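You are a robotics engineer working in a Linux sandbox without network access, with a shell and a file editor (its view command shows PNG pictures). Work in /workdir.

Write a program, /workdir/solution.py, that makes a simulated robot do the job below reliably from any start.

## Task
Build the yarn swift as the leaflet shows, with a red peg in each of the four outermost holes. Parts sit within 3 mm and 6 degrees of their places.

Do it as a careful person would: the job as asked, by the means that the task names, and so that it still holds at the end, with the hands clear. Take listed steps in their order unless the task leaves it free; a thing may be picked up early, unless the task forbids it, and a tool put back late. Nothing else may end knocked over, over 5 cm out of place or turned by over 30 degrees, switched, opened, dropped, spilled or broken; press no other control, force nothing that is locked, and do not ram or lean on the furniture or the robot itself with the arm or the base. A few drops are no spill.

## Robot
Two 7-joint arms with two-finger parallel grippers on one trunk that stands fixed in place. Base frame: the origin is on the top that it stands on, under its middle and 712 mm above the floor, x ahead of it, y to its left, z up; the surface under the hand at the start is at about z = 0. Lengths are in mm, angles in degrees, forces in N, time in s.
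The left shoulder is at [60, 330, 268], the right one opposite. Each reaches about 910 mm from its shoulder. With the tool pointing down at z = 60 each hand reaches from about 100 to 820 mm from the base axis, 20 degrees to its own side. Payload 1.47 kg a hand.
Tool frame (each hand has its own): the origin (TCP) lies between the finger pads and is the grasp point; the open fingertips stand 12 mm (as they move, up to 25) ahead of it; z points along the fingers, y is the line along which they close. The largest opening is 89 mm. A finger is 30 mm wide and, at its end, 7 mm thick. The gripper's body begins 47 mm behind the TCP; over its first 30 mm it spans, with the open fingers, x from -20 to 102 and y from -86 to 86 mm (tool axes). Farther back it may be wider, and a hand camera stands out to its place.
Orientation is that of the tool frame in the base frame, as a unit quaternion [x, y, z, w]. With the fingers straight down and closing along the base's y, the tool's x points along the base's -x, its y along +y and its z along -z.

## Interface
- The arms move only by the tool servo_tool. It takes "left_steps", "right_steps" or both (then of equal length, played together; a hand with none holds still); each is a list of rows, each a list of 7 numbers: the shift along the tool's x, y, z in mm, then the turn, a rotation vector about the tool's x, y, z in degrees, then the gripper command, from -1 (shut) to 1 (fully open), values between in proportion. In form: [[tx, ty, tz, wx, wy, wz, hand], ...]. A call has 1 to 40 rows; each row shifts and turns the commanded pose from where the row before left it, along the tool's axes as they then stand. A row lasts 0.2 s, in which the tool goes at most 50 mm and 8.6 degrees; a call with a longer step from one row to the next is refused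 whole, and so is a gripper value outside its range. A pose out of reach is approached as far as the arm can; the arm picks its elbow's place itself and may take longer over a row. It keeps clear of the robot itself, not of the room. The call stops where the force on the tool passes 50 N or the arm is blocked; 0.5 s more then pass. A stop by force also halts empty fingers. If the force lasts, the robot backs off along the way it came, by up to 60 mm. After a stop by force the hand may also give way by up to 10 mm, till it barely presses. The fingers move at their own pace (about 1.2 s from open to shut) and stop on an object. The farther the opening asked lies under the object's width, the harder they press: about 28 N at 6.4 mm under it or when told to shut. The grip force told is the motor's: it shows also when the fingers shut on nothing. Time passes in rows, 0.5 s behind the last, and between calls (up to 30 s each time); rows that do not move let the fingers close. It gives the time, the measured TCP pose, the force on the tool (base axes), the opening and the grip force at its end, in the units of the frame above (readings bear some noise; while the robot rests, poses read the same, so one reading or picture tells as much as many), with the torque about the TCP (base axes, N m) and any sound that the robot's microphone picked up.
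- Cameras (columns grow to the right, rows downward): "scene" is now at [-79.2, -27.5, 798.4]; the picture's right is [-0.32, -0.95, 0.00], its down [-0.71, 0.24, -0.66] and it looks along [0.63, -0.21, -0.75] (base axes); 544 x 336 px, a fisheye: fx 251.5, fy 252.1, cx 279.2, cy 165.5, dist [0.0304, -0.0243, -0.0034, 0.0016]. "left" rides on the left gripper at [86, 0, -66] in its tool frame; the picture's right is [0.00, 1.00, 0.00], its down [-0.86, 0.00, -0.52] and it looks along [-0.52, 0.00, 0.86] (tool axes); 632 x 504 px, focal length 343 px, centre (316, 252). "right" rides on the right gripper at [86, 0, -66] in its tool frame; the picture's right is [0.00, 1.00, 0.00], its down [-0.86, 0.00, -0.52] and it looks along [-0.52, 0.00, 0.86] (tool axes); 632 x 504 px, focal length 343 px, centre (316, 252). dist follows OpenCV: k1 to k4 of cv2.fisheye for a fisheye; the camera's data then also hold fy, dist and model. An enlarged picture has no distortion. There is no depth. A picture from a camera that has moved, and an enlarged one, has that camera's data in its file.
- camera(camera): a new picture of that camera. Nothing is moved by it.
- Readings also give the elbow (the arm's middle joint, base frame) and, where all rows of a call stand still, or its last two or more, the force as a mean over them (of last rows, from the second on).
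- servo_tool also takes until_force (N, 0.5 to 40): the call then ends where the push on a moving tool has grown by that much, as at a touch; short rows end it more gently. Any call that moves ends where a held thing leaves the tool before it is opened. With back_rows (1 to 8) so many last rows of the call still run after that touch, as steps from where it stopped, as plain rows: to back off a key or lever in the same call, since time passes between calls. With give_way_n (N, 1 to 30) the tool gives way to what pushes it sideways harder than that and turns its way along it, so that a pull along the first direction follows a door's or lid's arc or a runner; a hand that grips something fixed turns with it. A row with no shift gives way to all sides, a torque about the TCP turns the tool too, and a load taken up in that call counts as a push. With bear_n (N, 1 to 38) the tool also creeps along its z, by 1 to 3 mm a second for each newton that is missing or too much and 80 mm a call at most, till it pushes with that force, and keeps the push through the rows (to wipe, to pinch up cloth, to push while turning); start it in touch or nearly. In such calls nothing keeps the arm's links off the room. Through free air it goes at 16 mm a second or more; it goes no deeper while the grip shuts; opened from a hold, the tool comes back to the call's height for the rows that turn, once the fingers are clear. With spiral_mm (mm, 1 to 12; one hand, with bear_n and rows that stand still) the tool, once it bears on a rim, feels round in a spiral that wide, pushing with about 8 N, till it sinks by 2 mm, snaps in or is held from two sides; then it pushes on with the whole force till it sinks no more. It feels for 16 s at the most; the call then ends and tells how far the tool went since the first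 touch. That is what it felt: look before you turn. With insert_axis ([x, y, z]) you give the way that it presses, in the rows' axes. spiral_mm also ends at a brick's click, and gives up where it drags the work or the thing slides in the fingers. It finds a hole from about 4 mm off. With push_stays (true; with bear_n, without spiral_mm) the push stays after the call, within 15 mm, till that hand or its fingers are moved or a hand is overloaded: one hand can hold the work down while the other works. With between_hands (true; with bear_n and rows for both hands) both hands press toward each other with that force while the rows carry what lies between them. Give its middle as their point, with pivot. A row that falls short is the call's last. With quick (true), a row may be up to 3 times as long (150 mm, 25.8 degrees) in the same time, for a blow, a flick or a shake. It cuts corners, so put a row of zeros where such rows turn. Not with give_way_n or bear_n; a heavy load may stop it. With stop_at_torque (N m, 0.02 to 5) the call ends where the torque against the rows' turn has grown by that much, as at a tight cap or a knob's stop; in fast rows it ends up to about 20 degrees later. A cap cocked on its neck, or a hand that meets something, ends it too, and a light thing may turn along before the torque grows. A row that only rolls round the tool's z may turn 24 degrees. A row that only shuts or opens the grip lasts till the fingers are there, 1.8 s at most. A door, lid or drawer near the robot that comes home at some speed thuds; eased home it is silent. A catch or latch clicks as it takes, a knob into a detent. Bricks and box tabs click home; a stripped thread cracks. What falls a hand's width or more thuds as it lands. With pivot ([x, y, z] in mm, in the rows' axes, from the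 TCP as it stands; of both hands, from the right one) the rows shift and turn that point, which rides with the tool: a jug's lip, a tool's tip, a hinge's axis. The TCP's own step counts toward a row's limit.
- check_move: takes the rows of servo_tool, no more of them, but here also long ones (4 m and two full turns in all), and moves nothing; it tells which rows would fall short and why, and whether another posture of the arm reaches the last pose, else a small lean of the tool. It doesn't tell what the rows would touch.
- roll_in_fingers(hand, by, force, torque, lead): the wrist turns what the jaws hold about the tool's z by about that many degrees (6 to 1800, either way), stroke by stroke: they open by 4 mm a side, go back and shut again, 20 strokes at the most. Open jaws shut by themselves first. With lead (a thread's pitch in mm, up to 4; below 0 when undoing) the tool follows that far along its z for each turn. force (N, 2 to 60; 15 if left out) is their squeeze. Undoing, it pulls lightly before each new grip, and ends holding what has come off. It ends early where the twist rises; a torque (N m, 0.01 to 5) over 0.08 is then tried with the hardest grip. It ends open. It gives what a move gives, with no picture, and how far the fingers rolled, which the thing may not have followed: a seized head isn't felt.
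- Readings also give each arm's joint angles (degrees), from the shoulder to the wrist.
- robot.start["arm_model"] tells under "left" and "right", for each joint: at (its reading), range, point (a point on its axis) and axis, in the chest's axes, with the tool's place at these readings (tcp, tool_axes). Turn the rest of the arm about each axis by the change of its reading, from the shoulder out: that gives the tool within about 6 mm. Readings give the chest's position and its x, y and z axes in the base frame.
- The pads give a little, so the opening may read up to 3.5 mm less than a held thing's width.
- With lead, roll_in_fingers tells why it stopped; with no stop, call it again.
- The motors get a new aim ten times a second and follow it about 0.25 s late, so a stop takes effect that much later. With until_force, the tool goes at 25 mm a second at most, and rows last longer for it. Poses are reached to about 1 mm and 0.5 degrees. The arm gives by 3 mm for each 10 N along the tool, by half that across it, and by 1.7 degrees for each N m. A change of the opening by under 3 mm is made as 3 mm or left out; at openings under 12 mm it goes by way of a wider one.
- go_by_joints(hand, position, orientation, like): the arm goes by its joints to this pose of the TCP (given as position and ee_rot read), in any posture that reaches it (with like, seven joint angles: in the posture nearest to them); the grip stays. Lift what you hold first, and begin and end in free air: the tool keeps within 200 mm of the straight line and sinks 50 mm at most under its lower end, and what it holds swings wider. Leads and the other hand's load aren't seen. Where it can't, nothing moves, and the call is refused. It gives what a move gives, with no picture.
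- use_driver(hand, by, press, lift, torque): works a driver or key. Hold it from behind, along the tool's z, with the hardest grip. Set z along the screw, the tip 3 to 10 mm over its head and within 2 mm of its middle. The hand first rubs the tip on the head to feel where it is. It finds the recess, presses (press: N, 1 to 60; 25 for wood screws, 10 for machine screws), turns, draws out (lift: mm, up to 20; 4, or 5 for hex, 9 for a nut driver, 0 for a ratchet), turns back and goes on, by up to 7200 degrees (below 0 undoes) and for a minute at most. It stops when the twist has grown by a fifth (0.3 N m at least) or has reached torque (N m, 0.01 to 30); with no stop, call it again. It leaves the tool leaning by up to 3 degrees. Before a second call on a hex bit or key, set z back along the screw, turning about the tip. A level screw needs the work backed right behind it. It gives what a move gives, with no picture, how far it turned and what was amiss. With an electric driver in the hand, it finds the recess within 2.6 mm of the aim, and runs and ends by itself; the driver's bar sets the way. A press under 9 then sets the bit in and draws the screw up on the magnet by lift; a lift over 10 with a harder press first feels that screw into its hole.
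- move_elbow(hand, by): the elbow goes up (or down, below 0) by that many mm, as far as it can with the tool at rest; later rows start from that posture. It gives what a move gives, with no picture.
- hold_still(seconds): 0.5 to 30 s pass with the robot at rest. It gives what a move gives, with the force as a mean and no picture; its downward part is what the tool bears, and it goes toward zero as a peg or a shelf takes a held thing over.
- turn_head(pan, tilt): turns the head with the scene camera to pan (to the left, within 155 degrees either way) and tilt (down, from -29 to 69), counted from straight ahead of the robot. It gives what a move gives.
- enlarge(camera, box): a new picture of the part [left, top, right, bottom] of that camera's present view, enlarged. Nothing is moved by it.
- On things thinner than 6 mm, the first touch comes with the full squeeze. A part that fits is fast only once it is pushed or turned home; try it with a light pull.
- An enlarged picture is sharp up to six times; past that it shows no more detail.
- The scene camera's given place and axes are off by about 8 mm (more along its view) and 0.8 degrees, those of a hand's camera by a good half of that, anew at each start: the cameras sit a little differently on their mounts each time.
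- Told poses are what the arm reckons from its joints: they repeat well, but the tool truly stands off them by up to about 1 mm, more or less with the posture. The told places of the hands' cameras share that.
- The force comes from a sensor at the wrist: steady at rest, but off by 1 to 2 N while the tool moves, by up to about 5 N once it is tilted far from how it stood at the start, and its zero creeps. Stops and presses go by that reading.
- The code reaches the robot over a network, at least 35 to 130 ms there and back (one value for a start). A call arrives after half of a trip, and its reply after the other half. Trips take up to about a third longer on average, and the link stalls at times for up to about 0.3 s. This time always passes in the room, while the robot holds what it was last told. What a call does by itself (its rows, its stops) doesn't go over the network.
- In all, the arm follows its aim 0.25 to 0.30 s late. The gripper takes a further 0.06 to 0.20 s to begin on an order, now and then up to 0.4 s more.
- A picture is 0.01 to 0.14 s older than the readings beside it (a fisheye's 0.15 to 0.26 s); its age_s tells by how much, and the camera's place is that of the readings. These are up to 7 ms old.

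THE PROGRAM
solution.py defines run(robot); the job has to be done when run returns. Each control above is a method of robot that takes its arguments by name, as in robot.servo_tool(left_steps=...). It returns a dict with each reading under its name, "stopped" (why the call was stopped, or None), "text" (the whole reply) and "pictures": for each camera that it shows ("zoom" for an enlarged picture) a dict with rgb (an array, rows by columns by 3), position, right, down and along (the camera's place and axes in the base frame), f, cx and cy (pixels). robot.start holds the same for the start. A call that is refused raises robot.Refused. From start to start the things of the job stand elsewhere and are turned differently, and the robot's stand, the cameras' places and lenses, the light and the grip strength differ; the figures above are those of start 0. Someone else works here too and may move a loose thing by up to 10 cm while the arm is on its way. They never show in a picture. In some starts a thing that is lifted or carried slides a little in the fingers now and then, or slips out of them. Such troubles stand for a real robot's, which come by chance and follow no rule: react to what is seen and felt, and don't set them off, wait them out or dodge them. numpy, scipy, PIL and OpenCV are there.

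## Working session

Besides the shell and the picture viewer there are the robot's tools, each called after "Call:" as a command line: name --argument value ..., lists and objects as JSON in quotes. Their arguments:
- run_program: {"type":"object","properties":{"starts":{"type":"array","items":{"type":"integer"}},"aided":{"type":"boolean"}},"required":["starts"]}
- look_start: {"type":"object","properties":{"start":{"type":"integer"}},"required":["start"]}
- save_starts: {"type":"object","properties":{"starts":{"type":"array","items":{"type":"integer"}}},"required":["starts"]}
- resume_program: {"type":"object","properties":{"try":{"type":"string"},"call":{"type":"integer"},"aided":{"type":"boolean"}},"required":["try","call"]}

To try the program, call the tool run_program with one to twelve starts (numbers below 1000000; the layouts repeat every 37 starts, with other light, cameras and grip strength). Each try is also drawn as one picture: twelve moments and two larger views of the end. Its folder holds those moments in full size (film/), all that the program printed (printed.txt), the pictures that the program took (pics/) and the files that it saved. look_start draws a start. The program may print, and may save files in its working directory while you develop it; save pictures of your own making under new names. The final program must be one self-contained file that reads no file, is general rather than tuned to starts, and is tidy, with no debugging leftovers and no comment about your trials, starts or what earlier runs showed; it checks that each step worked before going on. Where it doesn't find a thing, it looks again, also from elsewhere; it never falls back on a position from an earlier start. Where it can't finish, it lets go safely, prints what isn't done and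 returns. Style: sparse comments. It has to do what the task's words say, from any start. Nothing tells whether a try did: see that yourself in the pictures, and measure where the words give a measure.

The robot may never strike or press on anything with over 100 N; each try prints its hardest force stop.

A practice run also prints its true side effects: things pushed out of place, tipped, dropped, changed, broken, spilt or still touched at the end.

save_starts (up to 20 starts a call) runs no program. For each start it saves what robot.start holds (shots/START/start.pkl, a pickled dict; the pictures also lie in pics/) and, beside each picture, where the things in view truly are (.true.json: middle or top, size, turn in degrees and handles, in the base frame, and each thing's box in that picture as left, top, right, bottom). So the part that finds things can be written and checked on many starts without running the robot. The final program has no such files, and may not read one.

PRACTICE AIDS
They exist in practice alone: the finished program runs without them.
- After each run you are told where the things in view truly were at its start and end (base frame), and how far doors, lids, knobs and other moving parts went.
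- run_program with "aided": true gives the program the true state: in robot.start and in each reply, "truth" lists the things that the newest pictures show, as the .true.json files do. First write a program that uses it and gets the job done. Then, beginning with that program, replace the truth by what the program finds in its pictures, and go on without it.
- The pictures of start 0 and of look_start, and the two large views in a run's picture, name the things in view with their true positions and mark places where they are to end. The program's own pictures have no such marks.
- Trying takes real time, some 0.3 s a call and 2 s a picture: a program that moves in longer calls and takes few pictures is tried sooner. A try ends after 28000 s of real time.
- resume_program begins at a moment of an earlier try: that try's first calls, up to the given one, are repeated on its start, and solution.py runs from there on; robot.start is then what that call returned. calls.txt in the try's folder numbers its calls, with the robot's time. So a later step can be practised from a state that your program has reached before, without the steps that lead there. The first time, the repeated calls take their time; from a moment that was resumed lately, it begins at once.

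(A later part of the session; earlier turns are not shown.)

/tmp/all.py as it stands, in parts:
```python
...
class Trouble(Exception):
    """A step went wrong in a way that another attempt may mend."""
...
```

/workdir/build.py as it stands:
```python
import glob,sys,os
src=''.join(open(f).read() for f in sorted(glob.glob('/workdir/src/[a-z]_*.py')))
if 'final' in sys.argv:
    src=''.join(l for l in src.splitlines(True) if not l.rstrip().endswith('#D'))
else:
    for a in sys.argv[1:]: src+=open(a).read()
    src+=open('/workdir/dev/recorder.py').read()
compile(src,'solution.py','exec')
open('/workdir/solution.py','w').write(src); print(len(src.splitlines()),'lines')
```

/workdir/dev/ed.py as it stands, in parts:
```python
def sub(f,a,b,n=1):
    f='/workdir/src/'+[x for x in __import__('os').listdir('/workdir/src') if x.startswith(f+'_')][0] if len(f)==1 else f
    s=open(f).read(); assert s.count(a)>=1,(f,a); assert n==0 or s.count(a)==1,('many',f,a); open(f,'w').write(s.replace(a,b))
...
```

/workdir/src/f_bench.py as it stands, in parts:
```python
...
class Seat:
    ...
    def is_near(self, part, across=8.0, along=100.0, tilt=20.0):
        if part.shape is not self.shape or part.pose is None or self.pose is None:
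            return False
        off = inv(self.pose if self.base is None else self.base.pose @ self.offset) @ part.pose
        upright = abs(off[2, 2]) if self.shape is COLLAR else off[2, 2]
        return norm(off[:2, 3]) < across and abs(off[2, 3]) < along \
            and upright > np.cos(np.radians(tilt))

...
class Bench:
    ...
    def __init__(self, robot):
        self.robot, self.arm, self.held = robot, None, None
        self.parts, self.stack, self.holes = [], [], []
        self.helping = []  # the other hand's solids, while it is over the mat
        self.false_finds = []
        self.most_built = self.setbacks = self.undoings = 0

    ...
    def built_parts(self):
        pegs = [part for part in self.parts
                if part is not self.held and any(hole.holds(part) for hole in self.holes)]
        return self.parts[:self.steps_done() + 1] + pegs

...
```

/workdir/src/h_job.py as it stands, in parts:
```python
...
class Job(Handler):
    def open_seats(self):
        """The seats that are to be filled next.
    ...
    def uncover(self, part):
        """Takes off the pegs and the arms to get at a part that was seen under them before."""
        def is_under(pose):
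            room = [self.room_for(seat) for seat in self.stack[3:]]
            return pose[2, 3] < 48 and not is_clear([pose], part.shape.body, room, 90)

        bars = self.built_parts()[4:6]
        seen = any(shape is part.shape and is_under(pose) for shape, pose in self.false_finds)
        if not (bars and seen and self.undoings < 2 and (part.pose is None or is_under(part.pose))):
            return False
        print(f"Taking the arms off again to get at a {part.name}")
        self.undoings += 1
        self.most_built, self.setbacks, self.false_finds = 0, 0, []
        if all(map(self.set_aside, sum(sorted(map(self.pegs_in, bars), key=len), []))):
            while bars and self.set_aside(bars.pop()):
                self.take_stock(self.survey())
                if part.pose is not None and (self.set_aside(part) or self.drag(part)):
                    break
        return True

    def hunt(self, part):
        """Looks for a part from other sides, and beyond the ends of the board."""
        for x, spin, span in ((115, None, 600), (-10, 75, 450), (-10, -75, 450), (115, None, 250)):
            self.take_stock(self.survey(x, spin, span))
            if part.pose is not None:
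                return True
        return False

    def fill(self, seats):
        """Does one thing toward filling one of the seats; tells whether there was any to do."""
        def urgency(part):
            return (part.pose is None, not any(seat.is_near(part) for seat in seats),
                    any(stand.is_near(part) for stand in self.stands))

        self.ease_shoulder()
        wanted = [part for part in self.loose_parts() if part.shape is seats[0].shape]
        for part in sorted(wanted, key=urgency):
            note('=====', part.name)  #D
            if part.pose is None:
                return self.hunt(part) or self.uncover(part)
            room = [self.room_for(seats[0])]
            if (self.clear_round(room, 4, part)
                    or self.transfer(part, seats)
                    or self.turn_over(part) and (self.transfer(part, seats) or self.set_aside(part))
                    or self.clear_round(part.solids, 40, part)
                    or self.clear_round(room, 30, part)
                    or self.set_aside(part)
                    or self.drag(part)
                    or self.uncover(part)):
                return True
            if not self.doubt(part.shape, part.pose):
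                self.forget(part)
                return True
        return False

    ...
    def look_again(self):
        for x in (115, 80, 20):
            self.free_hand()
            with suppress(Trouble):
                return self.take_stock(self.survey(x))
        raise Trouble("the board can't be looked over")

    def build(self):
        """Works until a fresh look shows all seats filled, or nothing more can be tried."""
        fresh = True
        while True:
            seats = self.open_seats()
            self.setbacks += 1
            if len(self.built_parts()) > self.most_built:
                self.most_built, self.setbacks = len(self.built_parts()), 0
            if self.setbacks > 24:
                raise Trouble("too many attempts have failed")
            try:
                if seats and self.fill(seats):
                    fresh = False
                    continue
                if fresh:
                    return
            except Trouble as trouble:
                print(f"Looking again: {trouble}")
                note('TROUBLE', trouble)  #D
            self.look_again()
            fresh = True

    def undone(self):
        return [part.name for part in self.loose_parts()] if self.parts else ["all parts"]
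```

```bash
cd /workdir && cat dev/ed.py && python - <<'EOF'
exec(open('dev/ed.py').read())
import re
p='src/h_job.py'
s=open(p).read()
s=s.replace("self.most_built, self.setbacks, self.false_finds = 0, 0, []","self.setbacks, self.false_finds = 0, []")
s=s.replace("""            return (part.pose is None, not any(seat.is_near(part) for seat in seats),
""","""            return (part.pose is not None, not any(seat.is_near(part) for seat in seats),
""")
s=s.replace("""            if part.pose is None:
                return self.hunt(part) or self.uncover(part)
""","""            if part.pose is None:
                if self.hunt(part) or self.uncover(part):
                    return True
                continue
""")
old=s[s.index("        fresh = True\n        while True:"):s.index("            try:\n                if seats and self.fill")]
new='''        fresh, built = True, 0
        for _ in range(70):
            seats = self.open_seats()
            before, built = built, len(self.built_parts())
            self.setbacks = 0 if built > before else self.setbacks + 1
            if self.setbacks > 14:
                break
'''
s=s.replace(old,new)
s=s.replace("""            self.look_again()
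            fresh = True
""","""            self.look_again()
            fresh = True
        raise Trouble("too many attempts have failed")
""")
open(p,'w').write(s)
p='src/f_bench.py'
s=open(p).read()
s=s.replace("self.most_built = self.setbacks = self.undoings = 0","self.setbacks = self.undoings = 0")
open(p,'w').write(s)
EOF
grep -n most_built -r src dev/*.py | head; sed -n '/def fill/,/return False/p;/def build/,$p' src/h_job.py; cat src/z_run.py
```

```text
def sub(f,a,b,n=1):
    f='/workdir/src/'+[x for x in __import__('os').listdir('/workdir/src') if x.startswith(f+'_')][0] if len(f)==1 else f
    s=open(f).read(); assert s.count(a)>=1,(f,a); assert n==0 or s.count(a)==1,('many',f,a); open(f,'w').write(s.replace(a,b))
def between(f,a,b,new):
    f='/workdir/src/'+[x for x in __import__('os').listdir('/workdir/src') if x.startswith(f+'_')][0] if len(f)==1 else f
    s=open(f).read(); i=s.index(a); j=s.index(b,i+1) if b else len(s); open(f,'w').write(s[:i]+new+s[j:])
dev/final_067.py:978:        self.most_built = self.setbacks = self.undoings = 0
dev/final_067.py:1872:        self.most_built, self.setbacks, self.false_finds = 0, 0, []
dev/final_067.py:1954:            if len(self.built_parts()) > self.most_built:
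dev/final_067.py:1955:                self.most_built, self.setbacks = len(self.built_parts()), 0
    def fill(self, seats):
        """Does one thing toward filling one of the seats; tells whether there was any to do."""
        def urgency(part):
            return (part.pose is not None, not any(seat.is_near(part) for seat in seats),
                    any(stand.is_near(part) for stand in self.stands))

        self.ease_shoulder()
        wanted = [part for part in self.loose_parts() if part.shape is seats[0].shape]
        for part in sorted(wanted, key=urgency):
            note('=====', part.name)  #D
            if part.pose is None:
                if self.hunt(part) or self.uncover(part):
                    return True
                continue
            room = [self.room_for(seats[0])]
            if (self.clear_round(room, 4, part)
                    or self.transfer(part, seats)
                    or self.turn_over(part) and (self.transfer(part, seats) or self.set_aside(part))
                    or self.clear_round(part.solids, 40, part)
                    or self.clear_round(room, 30, part)
                    or self.set_aside(part)
                    or self.drag(part)
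                    or self.uncover(part)):
                return True
            if not self.doubt(part.shape, part.pose):
                self.forget(part)
                return True
        return False
    def build(self):
        """Works until a fresh look shows all seats filled, or nothing more can be tried."""
        fresh, built = True, 0
        for _ in range(70):
            seats = self.open_seats()
            before, built = built, len(self.built_parts())
            self.setbacks = 0 if built > before else self.setbacks + 1
            if self.setbacks > 14:
                break
            try:
                if seats and self.fill(seats):
                    fresh = False
                    continue
                if fresh:
                    return
            except Trouble as trouble:
                print(f"Looking again: {trouble}")
                note('TROUBLE', trouble)  #D
            self.look_again()
            fresh = True
        raise Trouble("too many attempts have failed")

    def undone(self):
        return [part.name for part in self.loose_parts()] if self.parts else ["all parts"]


def run(robot):
    job = Job(robot)
    try:
        job.start()
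        job.build()
        missing = job.undone()
    except (Trouble, robot.Refused) as trouble:
        print(f"Stopped: {trouble}")
        if job.parts:
            job.free_hand()
        missing = job.undone() + ["the last check"]
    print(f"Not done: {', '.join(missing)}." if missing else "The yarn swift is built.")
```

```bash
cd /workdir && python - <<'EOF'
exec(open('dev/ed.py').read())
sub('h',"""            return (part.pose is not None, not any(seat.is_near(part) for seat in seats),
                    any(stand.is_near(part) for stand in self.stands))
""","""            if part.pose is None:
                return 4 if part in self.hunted_in_vain else -1
            return (2 * (not any(seat.is_near(part) for seat in seats))
                    + any(stand.is_near(part) for stand in self.stands))
""")
sub('h',"""                if self.hunt(part) or self.uncover(part):
                    return True
                continue
""","""                is_first_hunt = part not in self.hunted_in_vain
                return self.hunt(part) or self.uncover(part) or is_first_hunt
""")
sub('h',"""            if part.pose is not None:
                return True
        return False

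    def fill""","""            if part.pose is not None:
                return True
        self.hunted_in_vain.append(part)
        return False

    def fill""")
sub('f',"self.false_finds = []\n        self.setbacks","self.false_finds, self.hunted_in_vain = [], []\n        self.setbacks")
EOF
sed -n '/def hunt/,/def set_down/p' src/h_job.py; python build.py && echo built; cat src/e_arm.py
```

```text
    def hunt(self, part):
        """Looks for a part from other sides, and beyond the ends of the board."""
        for x, spin, span in ((115, None, 600), (-10, 75, 450), (-10, -75, 450), (115, None, 250)):
            self.take_stock(self.survey(x, spin, span))
            if part.pose is not None:
                return True
        self.hunted_in_vain.append(part)
        return False

    def fill(self, seats):
        """Does one thing toward filling one of the seats; tells whether there was any to do."""
        def urgency(part):
            if part.pose is None:
                return 4 if part in self.hunted_in_vain else -1
            return (2 * (not any(seat.is_near(part) for seat in seats))
                    + any(stand.is_near(part) for stand in self.stands))

        self.ease_shoulder()
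        wanted = [part for part in self.loose_parts() if part.shape is seats[0].shape]
        for part in sorted(wanted, key=urgency):
            note('=====', part.name)  #D
            if part.pose is None:
                is_first_hunt = part not in self.hunted_in_vain
                return self.hunt(part) or self.uncover(part) or is_first_hunt
            room = [self.room_for(seats[0])]
            if (self.clear_round(room, 4, part)
                    or self.transfer(part, seats)
                    or self.turn_over(part) and (self.transfer(part, seats) or self.set_aside(part))
                    or self.clear_round(part.solids, 40, part)
                    or self.clear_round(room, 30, part)
                    or self.set_aside(part)
                    or self.drag(part)
                    or self.uncover(part)):
                return True
            if not self.doubt(part.shape, part.pose):
                self.forget(part)
                return True
        return False

    def set_down(self):
2098 lines
built


# ---------------------------------------------------------------- moving

class Trouble(Exception):
    """A step went wrong in a way that another attempt may mend."""


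HAND_BODY = [box((-22, 38), (-52, 52), (-75, -47)), box((-32, 32), (-52, 52), (-110, -80)),
             box((-59, -32), (-18, 18), (-126, -84)), box((69, 103), (-15, 15), (-84, -48)),
             box((45, 75), (-7, 7), (-120, -84)),
             post(0, 0, 52, (-220, -120)), post(0, 0, 70, (-330, -230))]
BODY_POINTS = np.vstack([surface(s, s.half[0] / 2 if s.is_round else 13) for s in HAND_BODY])


@cache
def hand_points(opening):
    tip, y = finger_reach(opening), opening / 2
    links = [(x, s * (y + 17 + 31 * t), tip - 38 - 30 * t)
             for x in (-9, 9) for s in (-1, 1) for t in np.linspace(0, 1, 5)]
    return np.vstack([BODY_POINTS, links] + [surface(s, 10) for s in finger_solids(opening)])


def hand_solids(pose, opening):
    links = box((-9, 9), (-opening / 2 - 48, opening / 2 + 48), (-47, -25))
    return [solid.moved(pose) for solid in HAND_BODY + finger_solids(opening) + [links]]


def tool_pose(point, yaw, pitch=0.0):
    """Fingers down with the camera toward yaw; a positive pitch lowers the camera."""
    return shift(*point) @ turn(z=yaw) @ turn(x=180) @ turn(y=-pitch)


def lifted(pose, height):
    return shift(z=height) @ pose


def column(pose, height):
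    return [lifted(pose, z) for z in np.linspace(0, height, int(abs(height) / 15) + 2)]


def backed(pick, distance):
    """The tool drawn back from a grip, as straight up as the open fingers allow."""
    closing = pick[:3, 1]
    return shift(*unit(UP - closing * closing[2]) * distance) @ pick


def is_clear(poses, points, solids, margin):
    """Whether the points keep their margin (one, or one for each pose) from the solids."""
    if len(poses) * len(points) > 5000 and not is_clear(poses, points[::11], solids, margin):
        return False
    cloud = apply(np.array(poses), points)
    margin = np.broadcast_to(margin, len(poses))[:, None]
    low, high = cloud.min(1) - margin, cloud.max(1) + margin
    for solid in solids:
        centre, extent = solid.pose[:3, 3], np.abs(solid.pose[:3, :3]) @ solid.half
        near = ((low < centre + extent) & (high > centre - extent)).all(1)
        if near.any() and (solid.distance(cloud[near]) < margin[near]).any():
            return False
    return True


class Arm:
    def __init__(self, robot, name, readings):
        self.robot, self.name, self.readings = robot, name, readings
        shoulder = np.add(readings["chest position"], robot.start["arm_model"][name]["point"][0])
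        self.base = shoulder * (1, 1, 0)
        self.mount_error = np.zeros(6)
        self.grip_command = 1.0

    @property
    def pose(self):
        axes = Rotation.from_quat(self.readings[f"{self.name}_ee_rot"]).as_matrix()
        return frame(axes, self.readings[f"{self.name}_position"])

    @property
    def opening(self):
        return self.readings[f"{self.name}_opening"]

    @property
    def joints(self):
        return list(self.readings[f"{self.name}_joint angles"])

    def to_polar(self, pose):
        """Azimuth, radius, height, spin and two leans, all reckoned round the arm's base."""
        offset = pose[:3, 3] - self.base
        axes = turn(z=-heading(offset)) @ pose
        lean = unit(np.array([axes[1, 2], -axes[0, 2], 0])) * angle(-UP, axes[:3, 2])
        spin = heading((turn(*-lean) @ axes)[:, 0])
        return np.array([heading(offset), norm(offset[:2]), offset[2], spin, *lean[:2]])

    def from_polar(self, q):
        azimuth, radius, height, spin, *lean = np.moveaxis(np.array(q, float), -1, 0)

        def turns(*vector):
            return Rotation.from_rotvec(np.stack(np.broadcast_arrays(*vector), -1), degrees=True)

        poses = np.zeros(radius.shape + (4, 4)) + shift(*self.base)
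        poses[..., :3, :3] = (turns(0, 0, azimuth) * turns(*lean, 0) * turns(0, 0, spin)
                              * turns(180, 0, 0)).as_matrix()
        poses[..., :3, 3] += turns(0, 0, azimuth).apply(np.stack([radius, 0 * radius, height], -1))
        return poses

    def strain(self, pose):
        """A cost for holding the tool so; infinite where the arm surely cannot."""
        q = self.to_polar(pose)
        wrist = norm((apply(pose, (0, 0, -270)) - self.base)[:2])
        if not 170 < wrist < 700 or q[1] < 85 or abs(q[0]) > 130 or abs(q[3]) > 155:
            return np.inf
        cramped = max(0, np.interp(q[2], (40, 130), (220, 190)) - wrist)
        return (q[3] / 100) ** 4 + max(0, 205 - wrist, wrist - 650) / 12 + cramped / 2

    def sweep(self, start, end, bulge=0.0, lag=0.0):
        """Poses round the base, swinging outward by bulge and spinning early or late by lag."""
        a, b = self.to_polar(start), self.to_polar(end)
        d = b - a
        length = norm(np.r_[np.radians(d[0]) * max(a[1], b[1]), d[1:3]]) + 2 * abs(bulge)
        turning = abs(d[0] + d[3]) + abs(lag) * 2 + norm(d[4:])
        swing = np.array([0, bulge, 0, lag, 0, 0])
        t = np.linspace(0, 1, 2 * int(max(length / 40, turning / 7)) + 3)[:, None]
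        return list(self.from_polar(a + d * t + swing * np.sin(np.pi * t)))

    def row(self, step):
        return [float(v) for v in step] + [self.grip_command]

    def can_follow(self, *paths):
        poses = [self.pose]
        for path in paths:
            poses += path[:-2:len(path) // 16 + 1] + path[-2:]
        rows = [self.row(untwist(inv(a) @ b)) for a, b in zip(poses, poses[1:])]
        try:
            reply = self.robot.check_move(**{f"{self.name}_steps": rows})
        except self.robot.Refused:
            return False
        return "fall short" not in reply["text"]

    def play(self, rows, **options):
        """Returns why the rows were stopped, or None."""
        for i in range(0, len(rows), 40):
            reply = self.robot.servo_tool(**{f"{self.name}_steps": rows[i:i + 40]}, **options)
            self.readings.update(reply)
            if reply["stopped"]:
                return reply["stopped"]
        return None

    def move(self, poses, stride=45.0, touch=None, **options):
        """Follows the poses. With touch (N) it may end early, and tells whether it did."""
        steps, last = [], self.pose
        for pose in poses:
            step = untwist(inv(last) @ pose)
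            n = int(max(norm(step[:3]) / stride, norm(step[3:]) / 8.4)) + 1
            steps += [np.r_[apply(turn(*-step[3:] * i / n), step[:3]), step[3:]] / n
                      for i in range(n)]
            last = pose
        steps = np.vstack([steps, np.zeros((2, 6))])
        # Shifts count in tenths of a mm; what rounding takes from one row goes to the next.
        steps[:, :3] = np.diff(steps[:, :3].cumsum(0).round(1), axis=0, prepend=0)
        if touch:
            options["until_force"] = touch
        stopped = self.play([self.row(step) for step in steps], **options)
        if stopped and (not touch or "left the tool" in stopped):
            raise Trouble(stopped)
        if not stopped and norm(self.pose[:3, 3] - last[:3, 3]) > 10:
            raise Trouble("the arm fell short")
        return bool(stopped)

    def set_fingers(self, opening):
        self.grip_command = float(np.clip(opening / 44.5 - 1, -1, 1))
        if self.play([self.row(np.zeros(6))]):
            self.play([self.row(np.zeros(6))])

    def shut(self, width):
        self.set_fingers(0)
        if not width - 5 < self.opening < width + 5:
            raise Trouble("the fingers didn't shut on what they were to take")

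    def raise_elbow(self):
        self.readings.update(self.robot.move_elbow(hand=self.name, by=100))

    def unwind(self, azimuth, radius, height):
        """Goes to a pose by the joints, so that the third ends in the middle of its range."""
        pose = self.from_polar((azimuth, radius, height, 0, 0, 0))
        with suppress(self.robot.Refused):
            self.readings.update(self.robot.go_by_joints(
                hand=self.name, position=pose[:3, 3].tolist(),
                orientation=Rotation.from_matrix(pose[:3, :3]).as_quat().tolist(),
                like=[float(azimuth), -15, 0, 115, 0, 80, 0]))

    def view(self, picture):
        return View(picture, self.mount_error, self.pose[:3, 3], self.opening)

    def look(self):
        self.readings.update(self.robot.camera(camera=self.name))
        return self.view(self.readings["pictures"][self.name])

    def zoom(self, view, point, radius):
        """An enlarged view of what lies within the radius of a point."""
        half = np.clip(view.f * radius / norm(point - view.pose[:3, 3]), 45, 240)
        centre = np.clip(view.project(point), half, view.size - half)
        corners = [int(v) for v in (*(centre - half), *(centre + half))]
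        return self.view(self.robot.enlarge(camera=self.name, box=corners)["pictures"]["zoom"])
```

```bash
cd /workdir && cp -r src src_bak15 && python build.py final && cp solution.py dev/final_078.py && grep -c 'note(\|truth' solution.py; awk 'length>100' solution.py | wc -l; python -m pyflakes solution.py 2>&1 | head; python -c "import solution"; wc solution.py; head -40 solution.py
```

```text
2018 lines
0
0
python3.13: No module named pyflakes
 2018 11599 96309 solution.py
"""Builds the yarn swift: cross foot, spindle, collar, plain arm, teal arm, four pegs.

Poses are 4x4 matrices in the base frame; lengths are in mm, angles in degrees.
"""
import itertools
from collections import namedtuple
from contextlib import suppress
from functools import cache, cached_property

import cv2
import numpy as np
from scipy.spatial.transform import Rotation


# ---------------------------------------------------------------- geometry

def frame(axes, origin):
    T = np.eye(4)
    T[:3, :3], T[:3, 3] = axes, origin
    return T


def shift(x=0.0, y=0.0, z=0.0):
    return frame(np.eye(3), (x, y, z))


def turn(x=0.0, y=0.0, z=0.0):
    return twist((0, 0, 0, x, y, z))


def twist(v):
    return frame(cv2.Rodrigues(np.radians(np.array(v[3:6], float)))[0], v[:3])


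def swung(centre, yaw):
    return shift(*centre) @ turn(z=yaw) @ shift(*-centre)


def untwist(T):
    return np.r_[T[:3, 3], Rotation.from_matrix(T[:3, :3]).as_rotvec(degrees=True)]
```

Call:
run_program --starts '[149,150,151,152,153,154,155,156,157,158,159,160]'

```text
start 149: the program ran to its end; ended at 620 s after 433 calls; force stops 0; side effects: none; picture: runs/078_start149/film.png
truly, at the start (base frame, mm): swift cross foot middle [364.0, 90.0, 18.0], turned -114.0 degrees; swift spindle middle [255.0, 50.0, 50.0], turned -90.0 degrees; swift collar middle [204.0, -283.0, 17.0], turned -179.0 degrees; plain swift arm middle [152.0, -70.0, 15.0], turned -105.0 degrees; teal swift arm middle [128.0, -592.0, 15.0], turned -74.0 degrees; swift peg middle [255.0, -480.0, 53.0], turned -90.0 degrees; swift peg middle [255.0, -565.0, 53.0], turned -90.0 degrees; swift peg middle [345.0, -480.0, 53.0], turned -90.0 degrees; swift peg middle [345.0, -565.0, 53.0], turned -90.0 degrees; jute pouch middle [635.0, 7.0, 310.0], turned -90.0 degrees; twine roll middle [624.0, -233.0, 322.0], turned -90.0 degrees; twine roll middle [624.0, -233.0, 246.0], turned -90.0 degrees; big clear tub middle [624.0, -297.0, 296.0], turned -90.0 degrees; twine roll middle [624.0, -297.0, 322.0], turned -90.0 degrees; twine roll middle [624.0, -297.0, 246.0], turned -90.0 degrees; sealed crayon case middle [625.0, 237.0, 422.0], turned -90.0 degrees
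truly, at the end (base frame, mm): swift cross foot middle [285.0, -250.0, 18.0], turned -180.0 degrees; swift spindle middle [285.0, -250.0, 54.0], turned -132.0 degrees; swift collar middle [285.0, -250.0, 41.0], turned -176.0 degrees; plain swift arm middle [285.0, -250.0, 61.0], turned 135.0 degrees; teal swift arm middle [285.0, -250.0, 61.0], turned 45.0 degrees; swift peg middle [402.0, -134.0, 101.0], turned -15.0 degrees; swift peg middle [169.0, -133.0, 101.0], turned 3.0 degrees; swift peg middle [168.0, -366.0, 101.0], turned -75.0 degrees; swift peg middle [402.0, -367.0, 101.0], turned -63.0 degrees; felt pen middle [612.0, 20.0, 302.0], turned -99.0 degrees; felt pen middle [612.0, 5.0, 302.0], turned 50.0 degrees; felt pen middle [612.0, -24.0, 298.0], turned 56.0 degrees; paper towel roll middle [590.0, 533.0, 302.0], turned 90.0 degrees; jute pouch middle [635.0, 7.0, 310.0], turned -90.0 degrees; sealed crayon case middle [625.0, 237.0, 422.0], turned -90.0 degrees; twine roll middle [624.0, -233.0, 322.0], turned -90.0 degrees
truly, parts that move: left socket flap turns from 0 (shut) to 95 (open) degrees: -0 at the start, -0 to -0 on the way, -0 at the end
Looking again: stopped in row 6 (right hand): the held thing left the tool; the commanded pose is now the measured one
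Looking again: stopped in row 7 (right hand): the held thing left the tool; the commanded pose is now the measured one
The yarn swift is built.

start 150: the program ran to its end; ended at 561 s after 414 calls; force stops 0; side effects: none; picture: runs/078_start150/film.png
truly, at the start (base frame, mm): swift cross foot middle [328.0, -50.0, 18.0], turned 87.0 degrees; swift spindle middle [255.0, -50.0, 50.0], turned -90.0 degrees; swift collar middle [357.0, -307.0, 17.0], turned 37.0 degrees; plain swift arm middle [150.0, -155.0, 15.0], turned -90.0 degrees; teal swift arm middle [171.0, -499.0, 15.0], turned 177.0 degrees; swift peg middle [255.0, -580.0, 53.0], turned -90.0 degrees; swift peg middle [255.0, -665.0, 53.0], turned -90.0 degrees; swift peg middle [345.0, -580.0, 53.0], turned -90.0 degrees; swift peg middle [345.0, -665.0, 53.0], turned -90.0 degrees; jute pouch middle [635.0, -93.0, 310.0], turned -90.0 degrees; sealed crayon case middle [625.0, 137.0, 422.0], turned -90.0 degrees; twine roll middle [624.0, -333.0, 322.0], turned -90.0 degrees; twine roll middle [624.0, -333.0, 246.0], turned -90.0 degrees; yarn swift leaflet middle [510.0, -350.0, 133.0], turned -90.0 degrees; twine roll middle [624.0, -397.0, 322.0], turned -90.0 degrees; big tub lid middle [624.0, -397.0, 394.0], turned -90.0 degrees
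truly, at the end (base frame, mm): swift cross foot middle [284.0, -349.0, 18.0], turned 0.0 degrees; swift spindle middle [284.0, -350.0, 54.0], turned -150.0 degrees; swift collar middle [284.0, -350.0, 41.0], turned 4.0 degrees; plain swift arm middle [284.0, -350.0, 61.0], turned 135.0 degrees; teal swift arm middle [284.0, -350.0, 61.0], turned -135.0 degrees; swift peg middle [401.0, -234.0, 101.0], turned -5.0 degrees; swift peg middle [399.0, -467.0, 101.0], turned -45.0 degrees; swift peg middle [166.0, -466.0, 101.0], turned -105.0 degrees; swift peg middle [168.0, -232.0, 101.0], turned 9.0 degrees; coloured pencil middle [610.0, -663.0, 308.0], turned -167.0 degrees; coloured pencil middle [610.0, -701.0, 308.0], turned -133.0 degrees; coloured pencil middle [610.0, -720.0, 308.0], turned -146.0 degrees; coloured pencil middle [617.0, -670.0, 307.0], turned 117.0 degrees; coloured pencil middle [616.0, -728.0, 307.0], turned -155.0 degrees; paper towel roll middle [590.0, 433.0, 302.0], turned 90.0 degrees; jute pouch middle [635.0, -692.0, 310.0], turned -90.0 degrees
truly, parts that move: left socket flap turns from 0 (shut) to 95 (open) degrees: -0 at the start, -0 to -0 on the way, -0 at the end
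Looking again: stopped in row 5 (right hand): the held thing left the tool; the commanded pose is now the measured one
The yarn swift is built.

start 151: the program ran to its end; ended at 1715 s after 1342 calls; force stops 0; side effects: swift peg0 on the floor; picture: runs/078_start151/film.png
truly, at the start (base frame, mm): swift cross foot middle [409.0, -17.0, 18.0], turned 111.0 degrees; swift collar middle [325.0, -165.0, 17.0], turned -20.0 degrees; plain swift arm middle [150.0, -155.0, 15.0], turned -90.0 degrees; teal swift arm middle [130.0, -595.0, 15.0], turned 111.0 degrees; swift peg middle [255.0, -580.0, 53.0], turned -90.0 degrees; swift peg middle [255.0, -665.0, 53.0], turned -90.0 degrees; swift peg middle [345.0, -580.0, 53.0], turned -90.0 degrees; swift peg middle [345.0, -665.0, 53.0], turned -90.0 degrees; felt pen middle [612.0, -80.0, 302.0], turned -99.0 degrees; felt pen middle [612.0, -95.0, 302.0], turned 50.0 degrees; felt pen middle [612.0, -124.0, 298.0], turned 56.0 degrees; felt pen middle [629.0, -113.0, 295.0], turned -165.0 degrees; jute pouch middle [635.0, -93.0, 310.0], turned -90.0 degrees; sealed crayon case middle [625.0, 136.0, 422.0], turned -90.0 degrees; twine roll middle [623.0, -333.0, 322.0], turned -90.0 degrees; twine roll middle [623.0, -333.0, 246.0], turned -90.0 degrees
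truly, at the end (base frame, mm): swift cross foot middle [286.0, -350.0, 18.0], turned -1.0 degrees; swift spindle middle [286.0, -349.0, 54.0], turned -147.0 degrees; swift collar middle [286.0, -349.0, 41.0], turned -96.0 degrees; plain swift arm middle [286.0, -349.0, 61.0], turned 134.0 degrees; teal swift arm middle [291.0, 66.0, 9.0], turned 180.0 degrees; swift peg middle [-216.0, -430.0, -701.0], turned -36.0 degrees; swift peg middle [178.0, -116.0, 16.0], turned 56.0 degrees; swift peg middle [331.0, -116.0, 16.0], turned -30.0 degrees; swift peg middle [255.0, -581.0, 53.0], turned -79.0 degrees; swift bottom foot middle [286.0, -349.0, 18.0], turned -90.0 degrees; swift project board middle [265.0, -350.0, 14.0], turned -90.0 degrees; paper towel roll middle [590.0, 433.0, 302.0], turned 90.0 degrees; yarn swift leaflet middle [511.0, -350.0, 133.0], turned -90.0 degrees; twine roll middle [623.0, -333.0, 246.0], turned -90.0 degrees; twine roll middle [623.0, -397.0, 246.0], turned -90.0 degrees; big clear tub middle [623.0, -397.0, 296.0], turned -90.0 degrees
truly, parts that move: left socket flap turns from 0 (shut) to 95 (open) degrees: -0 at the start, -0 to -0 on the way, -0 at the end
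Looking again: stopped in row 9 (right hand): the held thing left the tool; the commanded pose is now the measured one
Looking again: there is no way for the peg
Taking the arms off again to get at a peg
Taking the arms off again to get at a peg
Looking again: the fingers met something above the peg
Looking again: the cross foot lies the other way up
Not done: spindle, collar, plain arm, teal arm, peg, peg, peg, peg.

start 152: the program ran to its end; ended at 515 s after 362 calls; force stops 0; side effects: none; picture: runs/078_start152/film.png
truly, at the start (base frame, mm): swift cross foot middle [365.0, -90.0, 18.0], turned -90.0 degrees; swift collar middle [303.0, 4.0, 17.0], turned 150.0 degrees; plain swift arm middle [150.0, -155.0, 15.0], turned -90.0 degrees; teal swift arm middle [150.0, -545.0, 15.0], turned -90.0 degrees; swift peg middle [255.0, -580.0, 53.0], turned -90.0 degrees; swift peg middle [255.0, -665.0, 53.0], turned -90.0 degrees; swift peg middle [345.0, -580.0, 53.0], turned -90.0 degrees; swift peg middle [345.0, -665.0, 53.0], turned -90.0 degrees; felt pen middle [612.0, -80.0, 302.0], turned -99.0 degrees; felt pen middle [612.0, -95.0, 302.0], turned 50.0 degrees; jute pouch middle [635.0, -93.0, 310.0], turned -90.0 degrees; felt pen middle [612.0, -124.0, 298.0], turned 56.0 degrees; felt pen middle [629.0, -113.0, 295.0], turned -165.0 degrees; sealed crayon case middle [625.0, 137.0, 422.0], turned -90.0 degrees; twine roll middle [624.0, -333.0, 246.0], turned -90.0 degrees; twine roll middle [624.0, -333.0, 322.0], turned -90.0 degrees
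truly, at the end (base frame, mm): swift cross foot middle [284.0, -350.0, 18.0], turned 180.0 degrees; swift spindle middle [284.0, -350.0, 54.0], turned -149.0 degrees; swift collar middle [284.0, -350.0, 41.0], turned 92.0 degrees; plain swift arm middle [284.0, -350.0, 61.0], turned 135.0 degrees; teal swift arm middle [284.0, -350.0, 61.0], turned 45.0 degrees; swift peg middle [401.0, -234.0, 101.0], turned -16.0 degrees; swift peg middle [400.0, -466.0, 101.0], turned -45.0 degrees; swift peg middle [167.0, -466.0, 101.0], turned -105.0 degrees; swift peg middle [167.0, -233.0, 101.0], turned -1.0 degrees; coloured pencil middle [610.0, -701.0, 308.0], turned -133.0 degrees; coloured pencil middle [610.0, -720.0, 308.0], turned -146.0 degrees; coloured pencil middle [617.0, -670.0, 307.0], turned 117.0 degrees; coloured pencil middle [616.0, -728.0, 307.0], turned -155.0 degrees; paper towel roll middle [590.0, 433.0, 302.0], turned 90.0 degrees; jute pouch middle [635.0, -692.0, 310.0], turned -90.0 degrees; coloured pencil middle [654.0, -683.0, 310.0], turned -10.0 degrees
truly, parts that move: left socket flap turns from 0 (shut) to 95 (open) degrees: -0 at the start, -0 to -0 on the way, -0 at the end
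The yarn swift is built.

start 153: the program ran to its end; ended at 483 s after 356 calls; force stops 0; side effects: none; picture: runs/078_start153/film.png
truly, at the start (base frame, mm): swift cross foot middle [351.0, -316.0, 18.0], turned -87.0 degrees; swift collar middle [336.0, -27.0, 17.0], turned 8.0 degrees; plain swift arm middle [129.0, -62.0, 15.0], turned 83.0 degrees; teal swift arm middle [149.0, -589.0, 15.0], turned 73.0 degrees; swift peg middle [255.0, -580.0, 53.0], turned -90.0 degrees; swift peg middle [255.0, -665.0, 53.0], turned -90.0 degrees; swift peg middle [345.0, -580.0, 53.0], turned -90.0 degrees; swift peg middle [345.0, -665.0, 53.0], turned -90.0 degrees; jute pouch middle [635.0, -93.0, 310.0], turned -90.0 degrees; twine roll middle [624.0, -333.0, 322.0], turned -90.0 degrees; twine roll middle [624.0, -333.0, 246.0], turned -90.0 degrees; sealed crayon case middle [625.0, 137.0, 422.0], turned -90.0 degrees; yarn swift leaflet middle [510.0, -350.0, 133.0], turned -90.0 degrees; big clear tub middle [624.0, -397.0, 296.0], turned -90.0 degrees; twine roll middle [624.0, -397.0, 322.0], turned -90.0 degrees; twine roll middle [624.0, -397.0, 246.0], turned -90.0 degrees
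truly, at the end (base frame, mm): swift cross foot middle [285.0, -350.0, 18.0], turned 0.0 degrees; swift spindle middle [284.0, -350.0, 54.0], turned -148.0 degrees; swift collar middle [284.0, -350.0, 41.0], turned -44.0 degrees; plain swift arm middle [284.0, -350.0, 61.0], turned -45.0 degrees; teal swift arm middle [284.0, -350.0, 61.0], turned -135.0 degrees; swift peg middle [401.0, -234.0, 101.0], turned -15.0 degrees; swift peg middle [400.0, -467.0, 101.0], turned -44.0 degrees; swift peg middle [167.0, -466.0, 101.0], turned -105.0 degrees; swift peg middle [167.0, -233.0, 101.0], turned 1.0 degrees; coloured pencil middle [610.0, -663.0, 308.0], turned -167.0 degrees; coloured pencil middle [610.0, -701.0, 308.0], turned -133.0 degrees; coloured pencil middle [617.0, -670.0, 307.0], turned 117.0 degrees; coloured pencil middle [616.0, -728.0, 307.0], turned -155.0 degrees; paper towel roll middle [590.0, 433.0, 302.0], turned 90.0 degrees; jute pouch middle [635.0, -692.0, 310.0], turned -90.0 degrees; coloured pencil middle [654.0, -683.0, 310.0], turned -10.0 degrees
truly, parts that move: left socket flap turns from 0 (shut) to 95 (open) degrees: -0 at the start, -0 to -0 on the way, -0 at the end
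The yarn swift is built.

start 154: the program ran to its end; ended at 498 s after 369 calls; force stops 0; side effects: none; picture: runs/078_start154/film.png
truly, at the start (base frame, mm): swift cross foot middle [365.0, -90.0, 18.0], turned -90.0 degrees; swift spindle middle [255.0, -50.0, 50.0], turned -90.0 degrees; swift collar middle [261.0, -5.0, 17.0], turned 110.0 degrees; plain swift arm middle [161.0, -194.0, 15.0], turned 87.0 degrees; teal swift arm middle [162.0, -587.0, 15.0], turned 75.0 degrees; swift peg middle [255.0, -580.0, 53.0], turned -90.0 degrees; swift peg middle [255.0, -665.0, 53.0], turned -90.0 degrees; swift peg middle [345.0, -580.0, 53.0], turned -90.0 degrees; swift peg middle [345.0, -665.0, 53.0], turned -90.0 degrees; felt pen middle [612.0, -80.0, 302.0], turned -99.0 degrees; felt pen middle [612.0, -95.0, 302.0], turned 50.0 degrees; felt pen middle [625.0, -99.0, 298.0], turned -103.0 degrees; felt pen middle [612.0, -124.0, 298.0], turned 56.0 degrees; jute pouch middle [635.0, -93.0, 310.0], turned -90.0 degrees; felt pen middle [629.0, -113.0, 295.0], turned -165.0 degrees; sealed crayon case middle [625.0, 137.0, 422.0], turned -90.0 degrees
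truly, at the end (base frame, mm): swift cross foot middle [285.0, -350.0, 18.0], turned 180.0 degrees; swift spindle middle [285.0, -350.0, 54.0], turned -149.0 degrees; swift collar middle [285.0, -350.0, 41.0], turned 37.0 degrees; plain swift arm middle [284.0, -350.0, 61.0], turned -45.0 degrees; teal swift arm middle [284.0, -350.0, 61.0], turned -135.0 degrees; swift peg middle [402.0, -234.0, 101.0], turned -15.0 degrees; swift peg middle [400.0, -467.0, 101.0], turned -45.0 degrees; swift peg middle [167.0, -466.0, 101.0], turned -106.0 degrees; swift peg middle [169.0, -232.0, 101.0], turned -12.0 degrees; coloured pencil middle [610.0, -701.0, 308.0], turned -133.0 degrees; coloured pencil middle [610.0, -720.0, 308.0], turned -146.0 degrees; coloured pencil middle [617.0, -670.0, 307.0], turned 117.0 degrees; coloured pencil middle [616.0, -728.0, 307.0], turned -155.0 degrees; paper towel roll middle [590.0, 433.0, 302.0], turned 90.0 degrees; jute pouch middle [635.0, -692.0, 310.0], turned -90.0 degrees; coloured pencil middle [654.0, -683.0, 310.0], turned -10.0 degrees
truly, parts that move: left socket flap turns from 0 (shut) to 95 (open) degrees: -0 at the start, -0 to -0 on the way, -0 at the end
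The yarn swift is built.

start 155: the program ran to its end; ended at 470 s after 346 calls; force stops 0; side effects: none; picture: runs/078_start155/film.png
truly, at the start (base frame, mm): swift cross foot middle [396.0, -55.0, 17.0], turned 5.0 degrees; swift spindle middle [255.0, -50.0, 50.0], turned -90.0 degrees; swift collar middle [351.0, -416.0, 17.0], turned -152.0 degrees; plain swift arm middle [154.0, -99.0, 15.0], turned 98.0 degrees; teal swift arm middle [126.0, -648.0, 15.0], turned -107.0 degrees; swift peg middle [255.0, -580.0, 53.0], turned -90.0 degrees; swift peg middle [255.0, -665.0, 53.0], turned -90.0 degrees; swift peg middle [345.0, -580.0, 53.0], turned -90.0 degrees; swift peg middle [345.0, -665.0, 53.0], turned -90.0 degrees; felt pen middle [612.0, -124.0, 298.0], turned 56.0 degrees; jute pouch middle [635.0, -93.0, 310.0], turned -90.0 degrees; twine roll middle [623.0, -333.0, 246.0], turned -90.0 degrees; yarn swift leaflet middle [510.0, -350.0, 133.0], turned -90.0 degrees; twine roll middle [623.0, -333.0, 322.0], turned -90.0 degrees; sealed crayon case middle [625.0, 136.0, 422.0], turned -90.0 degrees; twine roll middle [623.0, -397.0, 246.0], turned -90.0 degrees
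truly, at the end (base frame, mm): swift cross foot middle [285.0, -348.0, 18.0], turned 0.0 degrees; swift spindle middle [284.0, -347.0, 54.0], turned -148.0 degrees; swift collar middle [284.0, -347.0, 41.0], turned -143.0 degrees; plain swift arm middle [284.0, -346.0, 61.0], turned -46.0 degrees; teal swift arm middle [284.0, -346.0, 61.0], turned 44.0 degrees; swift peg middle [402.0, -231.0, 101.0], turned -16.0 degrees; swift peg middle [399.0, -465.0, 101.0], turned -45.0 degrees; swift peg middle [166.0, -462.0, 101.0], turned -106.0 degrees; swift peg middle [169.0, -228.0, 101.0], turned 0.0 degrees; coloured pencil middle [610.0, -701.0, 308.0], turned -133.0 degrees; coloured pencil middle [610.0, -721.0, 308.0], turned -146.0 degrees; coloured pencil middle [617.0, -671.0, 307.0], turned 117.0 degrees; paper towel roll middle [590.0, 433.0, 302.0], turned 90.0 degrees; coloured pencil middle [616.0, -728.0, 307.0], turned -155.0 degrees; jute pouch middle [635.0, -692.0, 310.0], turned -90.0 degrees; coloured pencil middle [654.0, -683.0, 310.0], turned -10.0 degrees
truly, parts that move: left socket flap turns from 0 (shut) to 95 (open) degrees: -0 at the start, -0 to -0 on the way, -0 at the end
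The yarn swift is built.

start 156: the program ran to its end; ended at 502 s after 353 calls; force stops 0; side effects: none; picture: runs/078_start156/film.png
truly, at the start (base frame, mm): swift cross foot middle [362.0, -12.0, 18.0], turned 96.0 degrees; swift collar middle [208.0, -365.0, 17.0], turned -13.0 degrees; plain swift arm middle [150.0, -105.0, 15.0], turned -90.0 degrees; teal swift arm middle [131.0, -577.0, 15.0], turned -116.0 degrees; swift peg middle [255.0, -530.0, 53.0], turned -90.0 degrees; swift peg middle [255.0, -615.0, 53.0], turned -90.0 degrees; swift peg middle [345.0, -530.0, 53.0], turned -90.0 degrees; swift peg middle [345.0, -615.0, 53.0], turned -90.0 degrees; jute pouch middle [635.0, -43.0, 310.0], turned -90.0 degrees; twine roll middle [624.0, -283.0, 246.0], turned -90.0 degrees; twine roll middle [624.0, -283.0, 322.0], turned -90.0 degrees; yarn swift leaflet middle [510.0, -300.0, 133.0], turned -90.0 degrees; big clear tub middle [624.0, -347.0, 296.0], turned -90.0 degrees; twine roll middle [624.0, -347.0, 246.0], turned -90.0 degrees; twine roll middle [624.0, -347.0, 322.0], turned -90.0 degrees; big tub lid middle [624.0, -347.0, 394.0], turned -90.0 degrees
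truly, at the end (base frame, mm): swift cross foot middle [285.0, -300.0, 18.0], turned 0.0 degrees; swift spindle middle [284.0, -300.0, 54.0], turned -133.0 degrees; swift collar middle [285.0, -299.0, 41.0], turned 13.0 degrees; plain swift arm middle [284.0, -301.0, 61.0], turned 134.0 degrees; teal swift arm middle [284.0, -301.0, 61.0], turned 45.0 degrees; swift peg middle [400.0, -184.0, 102.0], turned -15.0 degrees; swift peg middle [400.0, -418.0, 101.0], turned -45.0 degrees; swift peg middle [167.0, -417.0, 100.0], turned -90.0 degrees; swift peg middle [169.0, -183.0, 101.0], turned 16.0 degrees; coloured pencil middle [610.0, -651.0, 308.0], turned -133.0 degrees; coloured pencil middle [610.0, -670.0, 308.0], turned -146.0 degrees; coloured pencil middle [617.0, -620.0, 307.0], turned 117.0 degrees; coloured pencil middle [616.0, -678.0, 307.0], turned -155.0 degrees; paper towel roll middle [590.0, 483.0, 302.0], turned 90.0 degrees; jute pouch middle [635.0, -642.0, 310.0], turned -90.0 degrees; coloured pencil middle [654.0, -633.0, 310.0], turned -10.0 degrees
truly, parts that move: left socket flap turns from 0 (shut) to 95 (open) degrees: -0 at the start, -0 to -0 on the way, -0 at the end
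The yarn swift is built.

start 157: the program ran to its end; ended at 556 s after 396 calls; force stops 0; side effects: none; picture: runs/078_start157/film.png
truly, at the start (base frame, mm): swift cross foot middle [377.0, -281.0, 18.0], turned -91.0 degrees; swift spindle middle [255.0, -50.0, 50.0], turned -90.0 degrees; swift collar middle [244.0, -180.0, 17.0], turned -84.0 degrees; plain swift arm middle [150.0, -155.0, 15.0], turned -90.0 degrees; teal swift arm middle [138.0, -644.0, 15.0], turned 73.0 degrees; swift peg middle [255.0, -580.0, 53.0], turned -90.0 degrees; swift peg middle [255.0, -665.0, 53.0], turned -90.0 degrees; swift peg middle [345.0, -580.0, 53.0], turned -90.0 degrees; swift peg middle [345.0, -665.0, 53.0], turned -90.0 degrees; felt pen middle [612.0, -80.0, 302.0], turned -99.0 degrees; felt pen middle [612.0, -95.0, 302.0], turned 50.0 degrees; felt pen middle [612.0, -124.0, 298.0], turned 56.0 degrees; felt pen middle [629.0, -113.0, 295.0], turned -165.0 degrees; jute pouch middle [635.0, -93.0, 310.0], turned -90.0 degrees; sealed crayon case middle [625.0, 137.0, 422.0], turned -90.0 degrees; twine roll middle [624.0, -333.0, 322.0], turned -90.0 degrees
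truly, at the end (base frame, mm): swift cross foot middle [285.0, -350.0, 18.0], turned -180.0 degrees; swift spindle middle [284.0, -349.0, 54.0], turned -148.0 degrees; swift collar middle [284.0, -349.0, 41.0], turned -124.0 degrees; plain swift arm middle [283.0, -349.0, 61.0], turned 134.0 degrees; teal swift arm middle [284.0, -349.0, 61.0], turned -136.0 degrees; swift peg middle [402.0, -235.0, 101.0], turned -16.0 degrees; swift peg middle [398.0, -467.0, 101.0], turned -45.0 degrees; swift peg middle [165.0, -463.0, 101.0], turned -106.0 degrees; swift peg middle [168.0, -230.0, 101.0], turned 0.0 degrees; coloured pencil middle [610.0, -701.0, 308.0], turned -133.0 degrees; coloured pencil middle [617.0, -670.0, 307.0], turned 117.0 degrees; coloured pencil middle [616.0, -728.0, 307.0], turned -155.0 degrees; coloured pencil middle [623.0, -714.0, 305.0], turned 143.0 degrees; paper towel roll middle [590.0, 433.0, 302.0], turned 90.0 degrees; jute pouch middle [635.0, -692.0, 310.0], turned -90.0 degrees; coloured pencil middle [654.0, -683.0, 310.0], turned -10.0 degrees
truly, parts that move: left socket flap turns from 0 (shut) to 95 (open) degrees: -0 at the start, -0 to -0 on the way, -0 at the end
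Looking again: the cross foot isn't where it was seen
The yarn swift is built.

start 158: the program ran to its end; ended at 545 s after 419 calls; force stops 0; side effects: none; picture: runs/078_start158/film.png
truly, at the start (base frame, mm): swift cross foot middle [401.0, 547.0, 17.0], turned 0.0 degrees; swift spindle middle [255.0, 550.0, 50.0], turned -90.0 degrees; swift collar middle [267.0, 606.0, 17.0], turned 162.0 degrees; plain swift arm middle [115.0, 453.0, 15.0], turned 7.0 degrees; teal swift arm middle [219.0, -122.0, 15.0], turned -1.0 degrees; swift peg middle [255.0, 20.0, 53.0], turned -90.0 degrees; swift peg middle [255.0, -65.0, 53.0], turned -90.0 degrees; swift peg middle [345.0, 20.0, 53.0], turned -90.0 degrees; swift peg middle [345.0, -65.0, 53.0], turned -90.0 degrees; coloured pencil middle [610.0, -63.0, 308.0], turned -167.0 degrees; coloured pencil middle [617.0, -71.0, 307.0], turned 117.0 degrees; coloured pencil middle [610.0, -84.0, 308.0], turned -141.0 degrees; twine roll middle [624.0, 139.0, 246.0], turned -90.0 degrees; coloured pencil middle [610.0, -101.0, 308.0], turned -133.0 degrees; coloured pencil middle [620.0, -97.0, 308.0], turned -8.0 degrees; twine roll middle [624.0, 139.0, 322.0], turned -90.0 degrees
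truly, at the end (base frame, mm): swift cross foot middle [285.0, 251.0, 18.0], turned 0.0 degrees; swift spindle middle [285.0, 251.0, 54.0], turned -165.0 degrees; swift collar middle [285.0, 251.0, 41.0], turned 96.0 degrees; plain swift arm middle [285.0, 251.0, 61.0], turned -45.0 degrees; teal swift arm middle [286.0, 251.0, 61.0], turned 45.0 degrees; swift peg middle [402.0, 368.0, 101.0], turned -30.0 degrees; swift peg middle [402.0, 135.0, 101.0], turned -61.0 degrees; swift peg middle [169.0, 135.0, 101.0], turned -105.0 degrees; swift peg middle [169.0, 368.0, 101.0], turned -15.0 degrees; jute pouch middle [635.0, -92.0, 310.0], turned -90.0 degrees; felt pen middle [612.0, -479.0, 296.0], turned -88.0 degrees; felt pen middle [612.0, -501.0, 296.0], turned 147.0 degrees; felt pen middle [612.0, -520.0, 296.0], turned 142.0 degrees; felt pen middle [612.0, -536.0, 300.0], turned -111.0 degrees; felt pen middle [621.0, -543.0, 296.0], turned 179.0 degrees; felt pen middle [612.0, -282.0, 305.0], turned -52.0 degrees
Looking again: the swift isn't as it was seen
The yarn swift is built.

start 159: the program ran to its end; ended at 467 s after 347 calls; force stops 0; side effects: none; picture: runs/078_start159/film.png
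truly, at the start (base frame, mm): swift cross foot middle [387.0, 44.0, 18.0], turned -167.0 degrees; swift spindle middle [255.0, 50.0, 50.0], turned -90.0 degrees; swift collar middle [341.0, -76.0, 17.0], turned -164.0 degrees; plain swift arm middle [150.0, -55.0, 15.0], turned -90.0 degrees; swift peg middle [255.0, -480.0, 53.0], turned -90.0 degrees; swift peg middle [255.0, -565.0, 53.0], turned -90.0 degrees; swift peg middle [345.0, -480.0, 53.0], turned -90.0 degrees; swift peg middle [345.0, -565.0, 53.0], turned -90.0 degrees; felt pen middle [613.0, 36.0, 298.0], turned -100.0 degrees; felt pen middle [623.0, 42.0, 298.0], turned 55.0 degrees; jute pouch middle [635.0, 7.0, 310.0], turned -90.0 degrees; twine roll middle [623.0, -361.0, 322.0], turned -90.0 degrees; twine roll middle [623.0, -233.0, 322.0], turned -90.0 degrees; coloured pencil middle [617.0, -571.0, 307.0], turned 117.0 degrees; twine roll middle [623.0, -233.0, 246.0], turned -90.0 degrees; twine roll middle [623.0, -361.0, 246.0], turned -90.0 degrees
truly, at the end (base frame, mm): swift cross foot middle [285.0, -250.0, 18.0], turned 180.0 degrees; swift spindle middle [285.0, -250.0, 54.0], turned -135.0 degrees; swift collar middle [285.0, -250.0, 41.0], turned 172.0 degrees; plain swift arm middle [284.0, -250.0, 61.0], turned 135.0 degrees; teal swift arm middle [284.0, -250.0, 61.0], turned 45.0 degrees; swift peg middle [401.0, -134.0, 101.0], turned -29.0 degrees; swift peg middle [168.0, -133.0, 101.0], turned 15.0 degrees; swift peg middle [168.0, -366.0, 101.0], turned -75.0 degrees; swift peg middle [401.0, -366.0, 101.0], turned -61.0 degrees; felt pen middle [612.0, 5.0, 302.0], turned 50.0 degrees; felt pen middle [612.0, -24.0, 298.0], turned 56.0 degrees; jute pouch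 middle [635.0, 7.0, 310.0], turned -90.0 degrees; paper towel roll middle [590.0, 533.0, 302.0], turned 90.0 degrees; sealed crayon case middle [625.0, 236.0, 422.0], turned -90.0 degrees; twine roll middle [623.0, -233.0, 246.0], turned -90.0 degrees; left socket flap middle [579.0, 500.0, 4.0], turned to -0.0 degrees (shut 0.0, open 95.0)
truly, parts that move: left socket flap turns from 0 (shut) to 95 (open) degrees: -0 at the start, -0 to -0 on the way, -0 at the end
The yarn swift is built.

start 160: the program ran to its end; ended at 536 s after 390 calls; force stops 0; side effects: none; picture: runs/078_start160/film.png
truly, at the start (base frame, mm): swift cross foot middle [365.0, 110.0, 18.0], turned -90.0 degrees; swift spindle middle [255.0, 150.0, 50.0], turned -90.0 degrees; swift collar middle [205.0, 167.0, 17.0], turned 67.0 degrees; plain swift arm middle [150.0, 45.0, 15.0], turned -90.0 degrees; teal swift arm middle [209.0, -173.0, 15.0], turned -91.0 degrees; swift peg middle [255.0, -380.0, 53.0], turned -90.0 degrees; swift peg middle [255.0, -465.0, 53.0], turned -90.0 degrees; swift peg middle [345.0, -380.0, 53.0], turned -90.0 degrees; swift peg middle [345.0, -465.0, 53.0], turned -90.0 degrees; coloured pencil middle [610.0, -463.0, 308.0], turned -167.0 degrees; coloured pencil middle [610.0, -501.0, 308.0], turned -133.0 degrees; coloured pencil middle [617.0, -470.0, 307.0], turned 117.0 degrees; coloured pencil middle [610.0, -520.0, 308.0], turned -146.0 degrees; coloured pencil middle [616.0, -528.0, 307.0], turned -155.0 degrees; twine roll middle [624.0, -133.0, 322.0], turned -90.0 degrees; coloured pencil middle [623.0, -514.0, 305.0], turned 143.0 degrees
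truly, at the end (base frame, mm): swift cross foot middle [284.0, -149.0, 18.0], turned -180.0 degrees; swift spindle middle [285.0, -149.0, 54.0], turned -120.0 degrees; swift collar middle [284.0, -149.0, 41.0], turned 39.0 degrees; plain swift arm middle [285.0, -148.0, 61.0], turned 136.0 degrees; teal swift arm middle [285.0, -148.0, 61.0], turned -134.0 degrees; swift peg middle [400.0, -30.0, 101.0], turned -30.0 degrees; swift peg middle [167.0, -34.0, 101.0], turned 16.0 degrees; swift peg middle [170.0, -266.0, 101.0], turned -45.0 degrees; swift peg middle [403.0, -263.0, 101.0], turned -59.0 degrees; felt pen middle [613.0, 136.0, 298.0], turned -100.0 degrees; felt pen middle [612.0, 120.0, 302.0], turned -99.0 degrees; felt pen middle [612.0, 105.0, 302.0], turned 50.0 degrees; felt pen middle [612.0, 76.0, 298.0], turned 56.0 degrees; felt pen middle [629.0, 87.0, 295.0], turned -165.0 degrees; jute pouch middle [635.0, 107.0, 310.0], turned -90.0 degrees; sealed crayon case middle [625.0, 337.0, 422.0], turned -90.0 degrees
The yarn swift is built.
```

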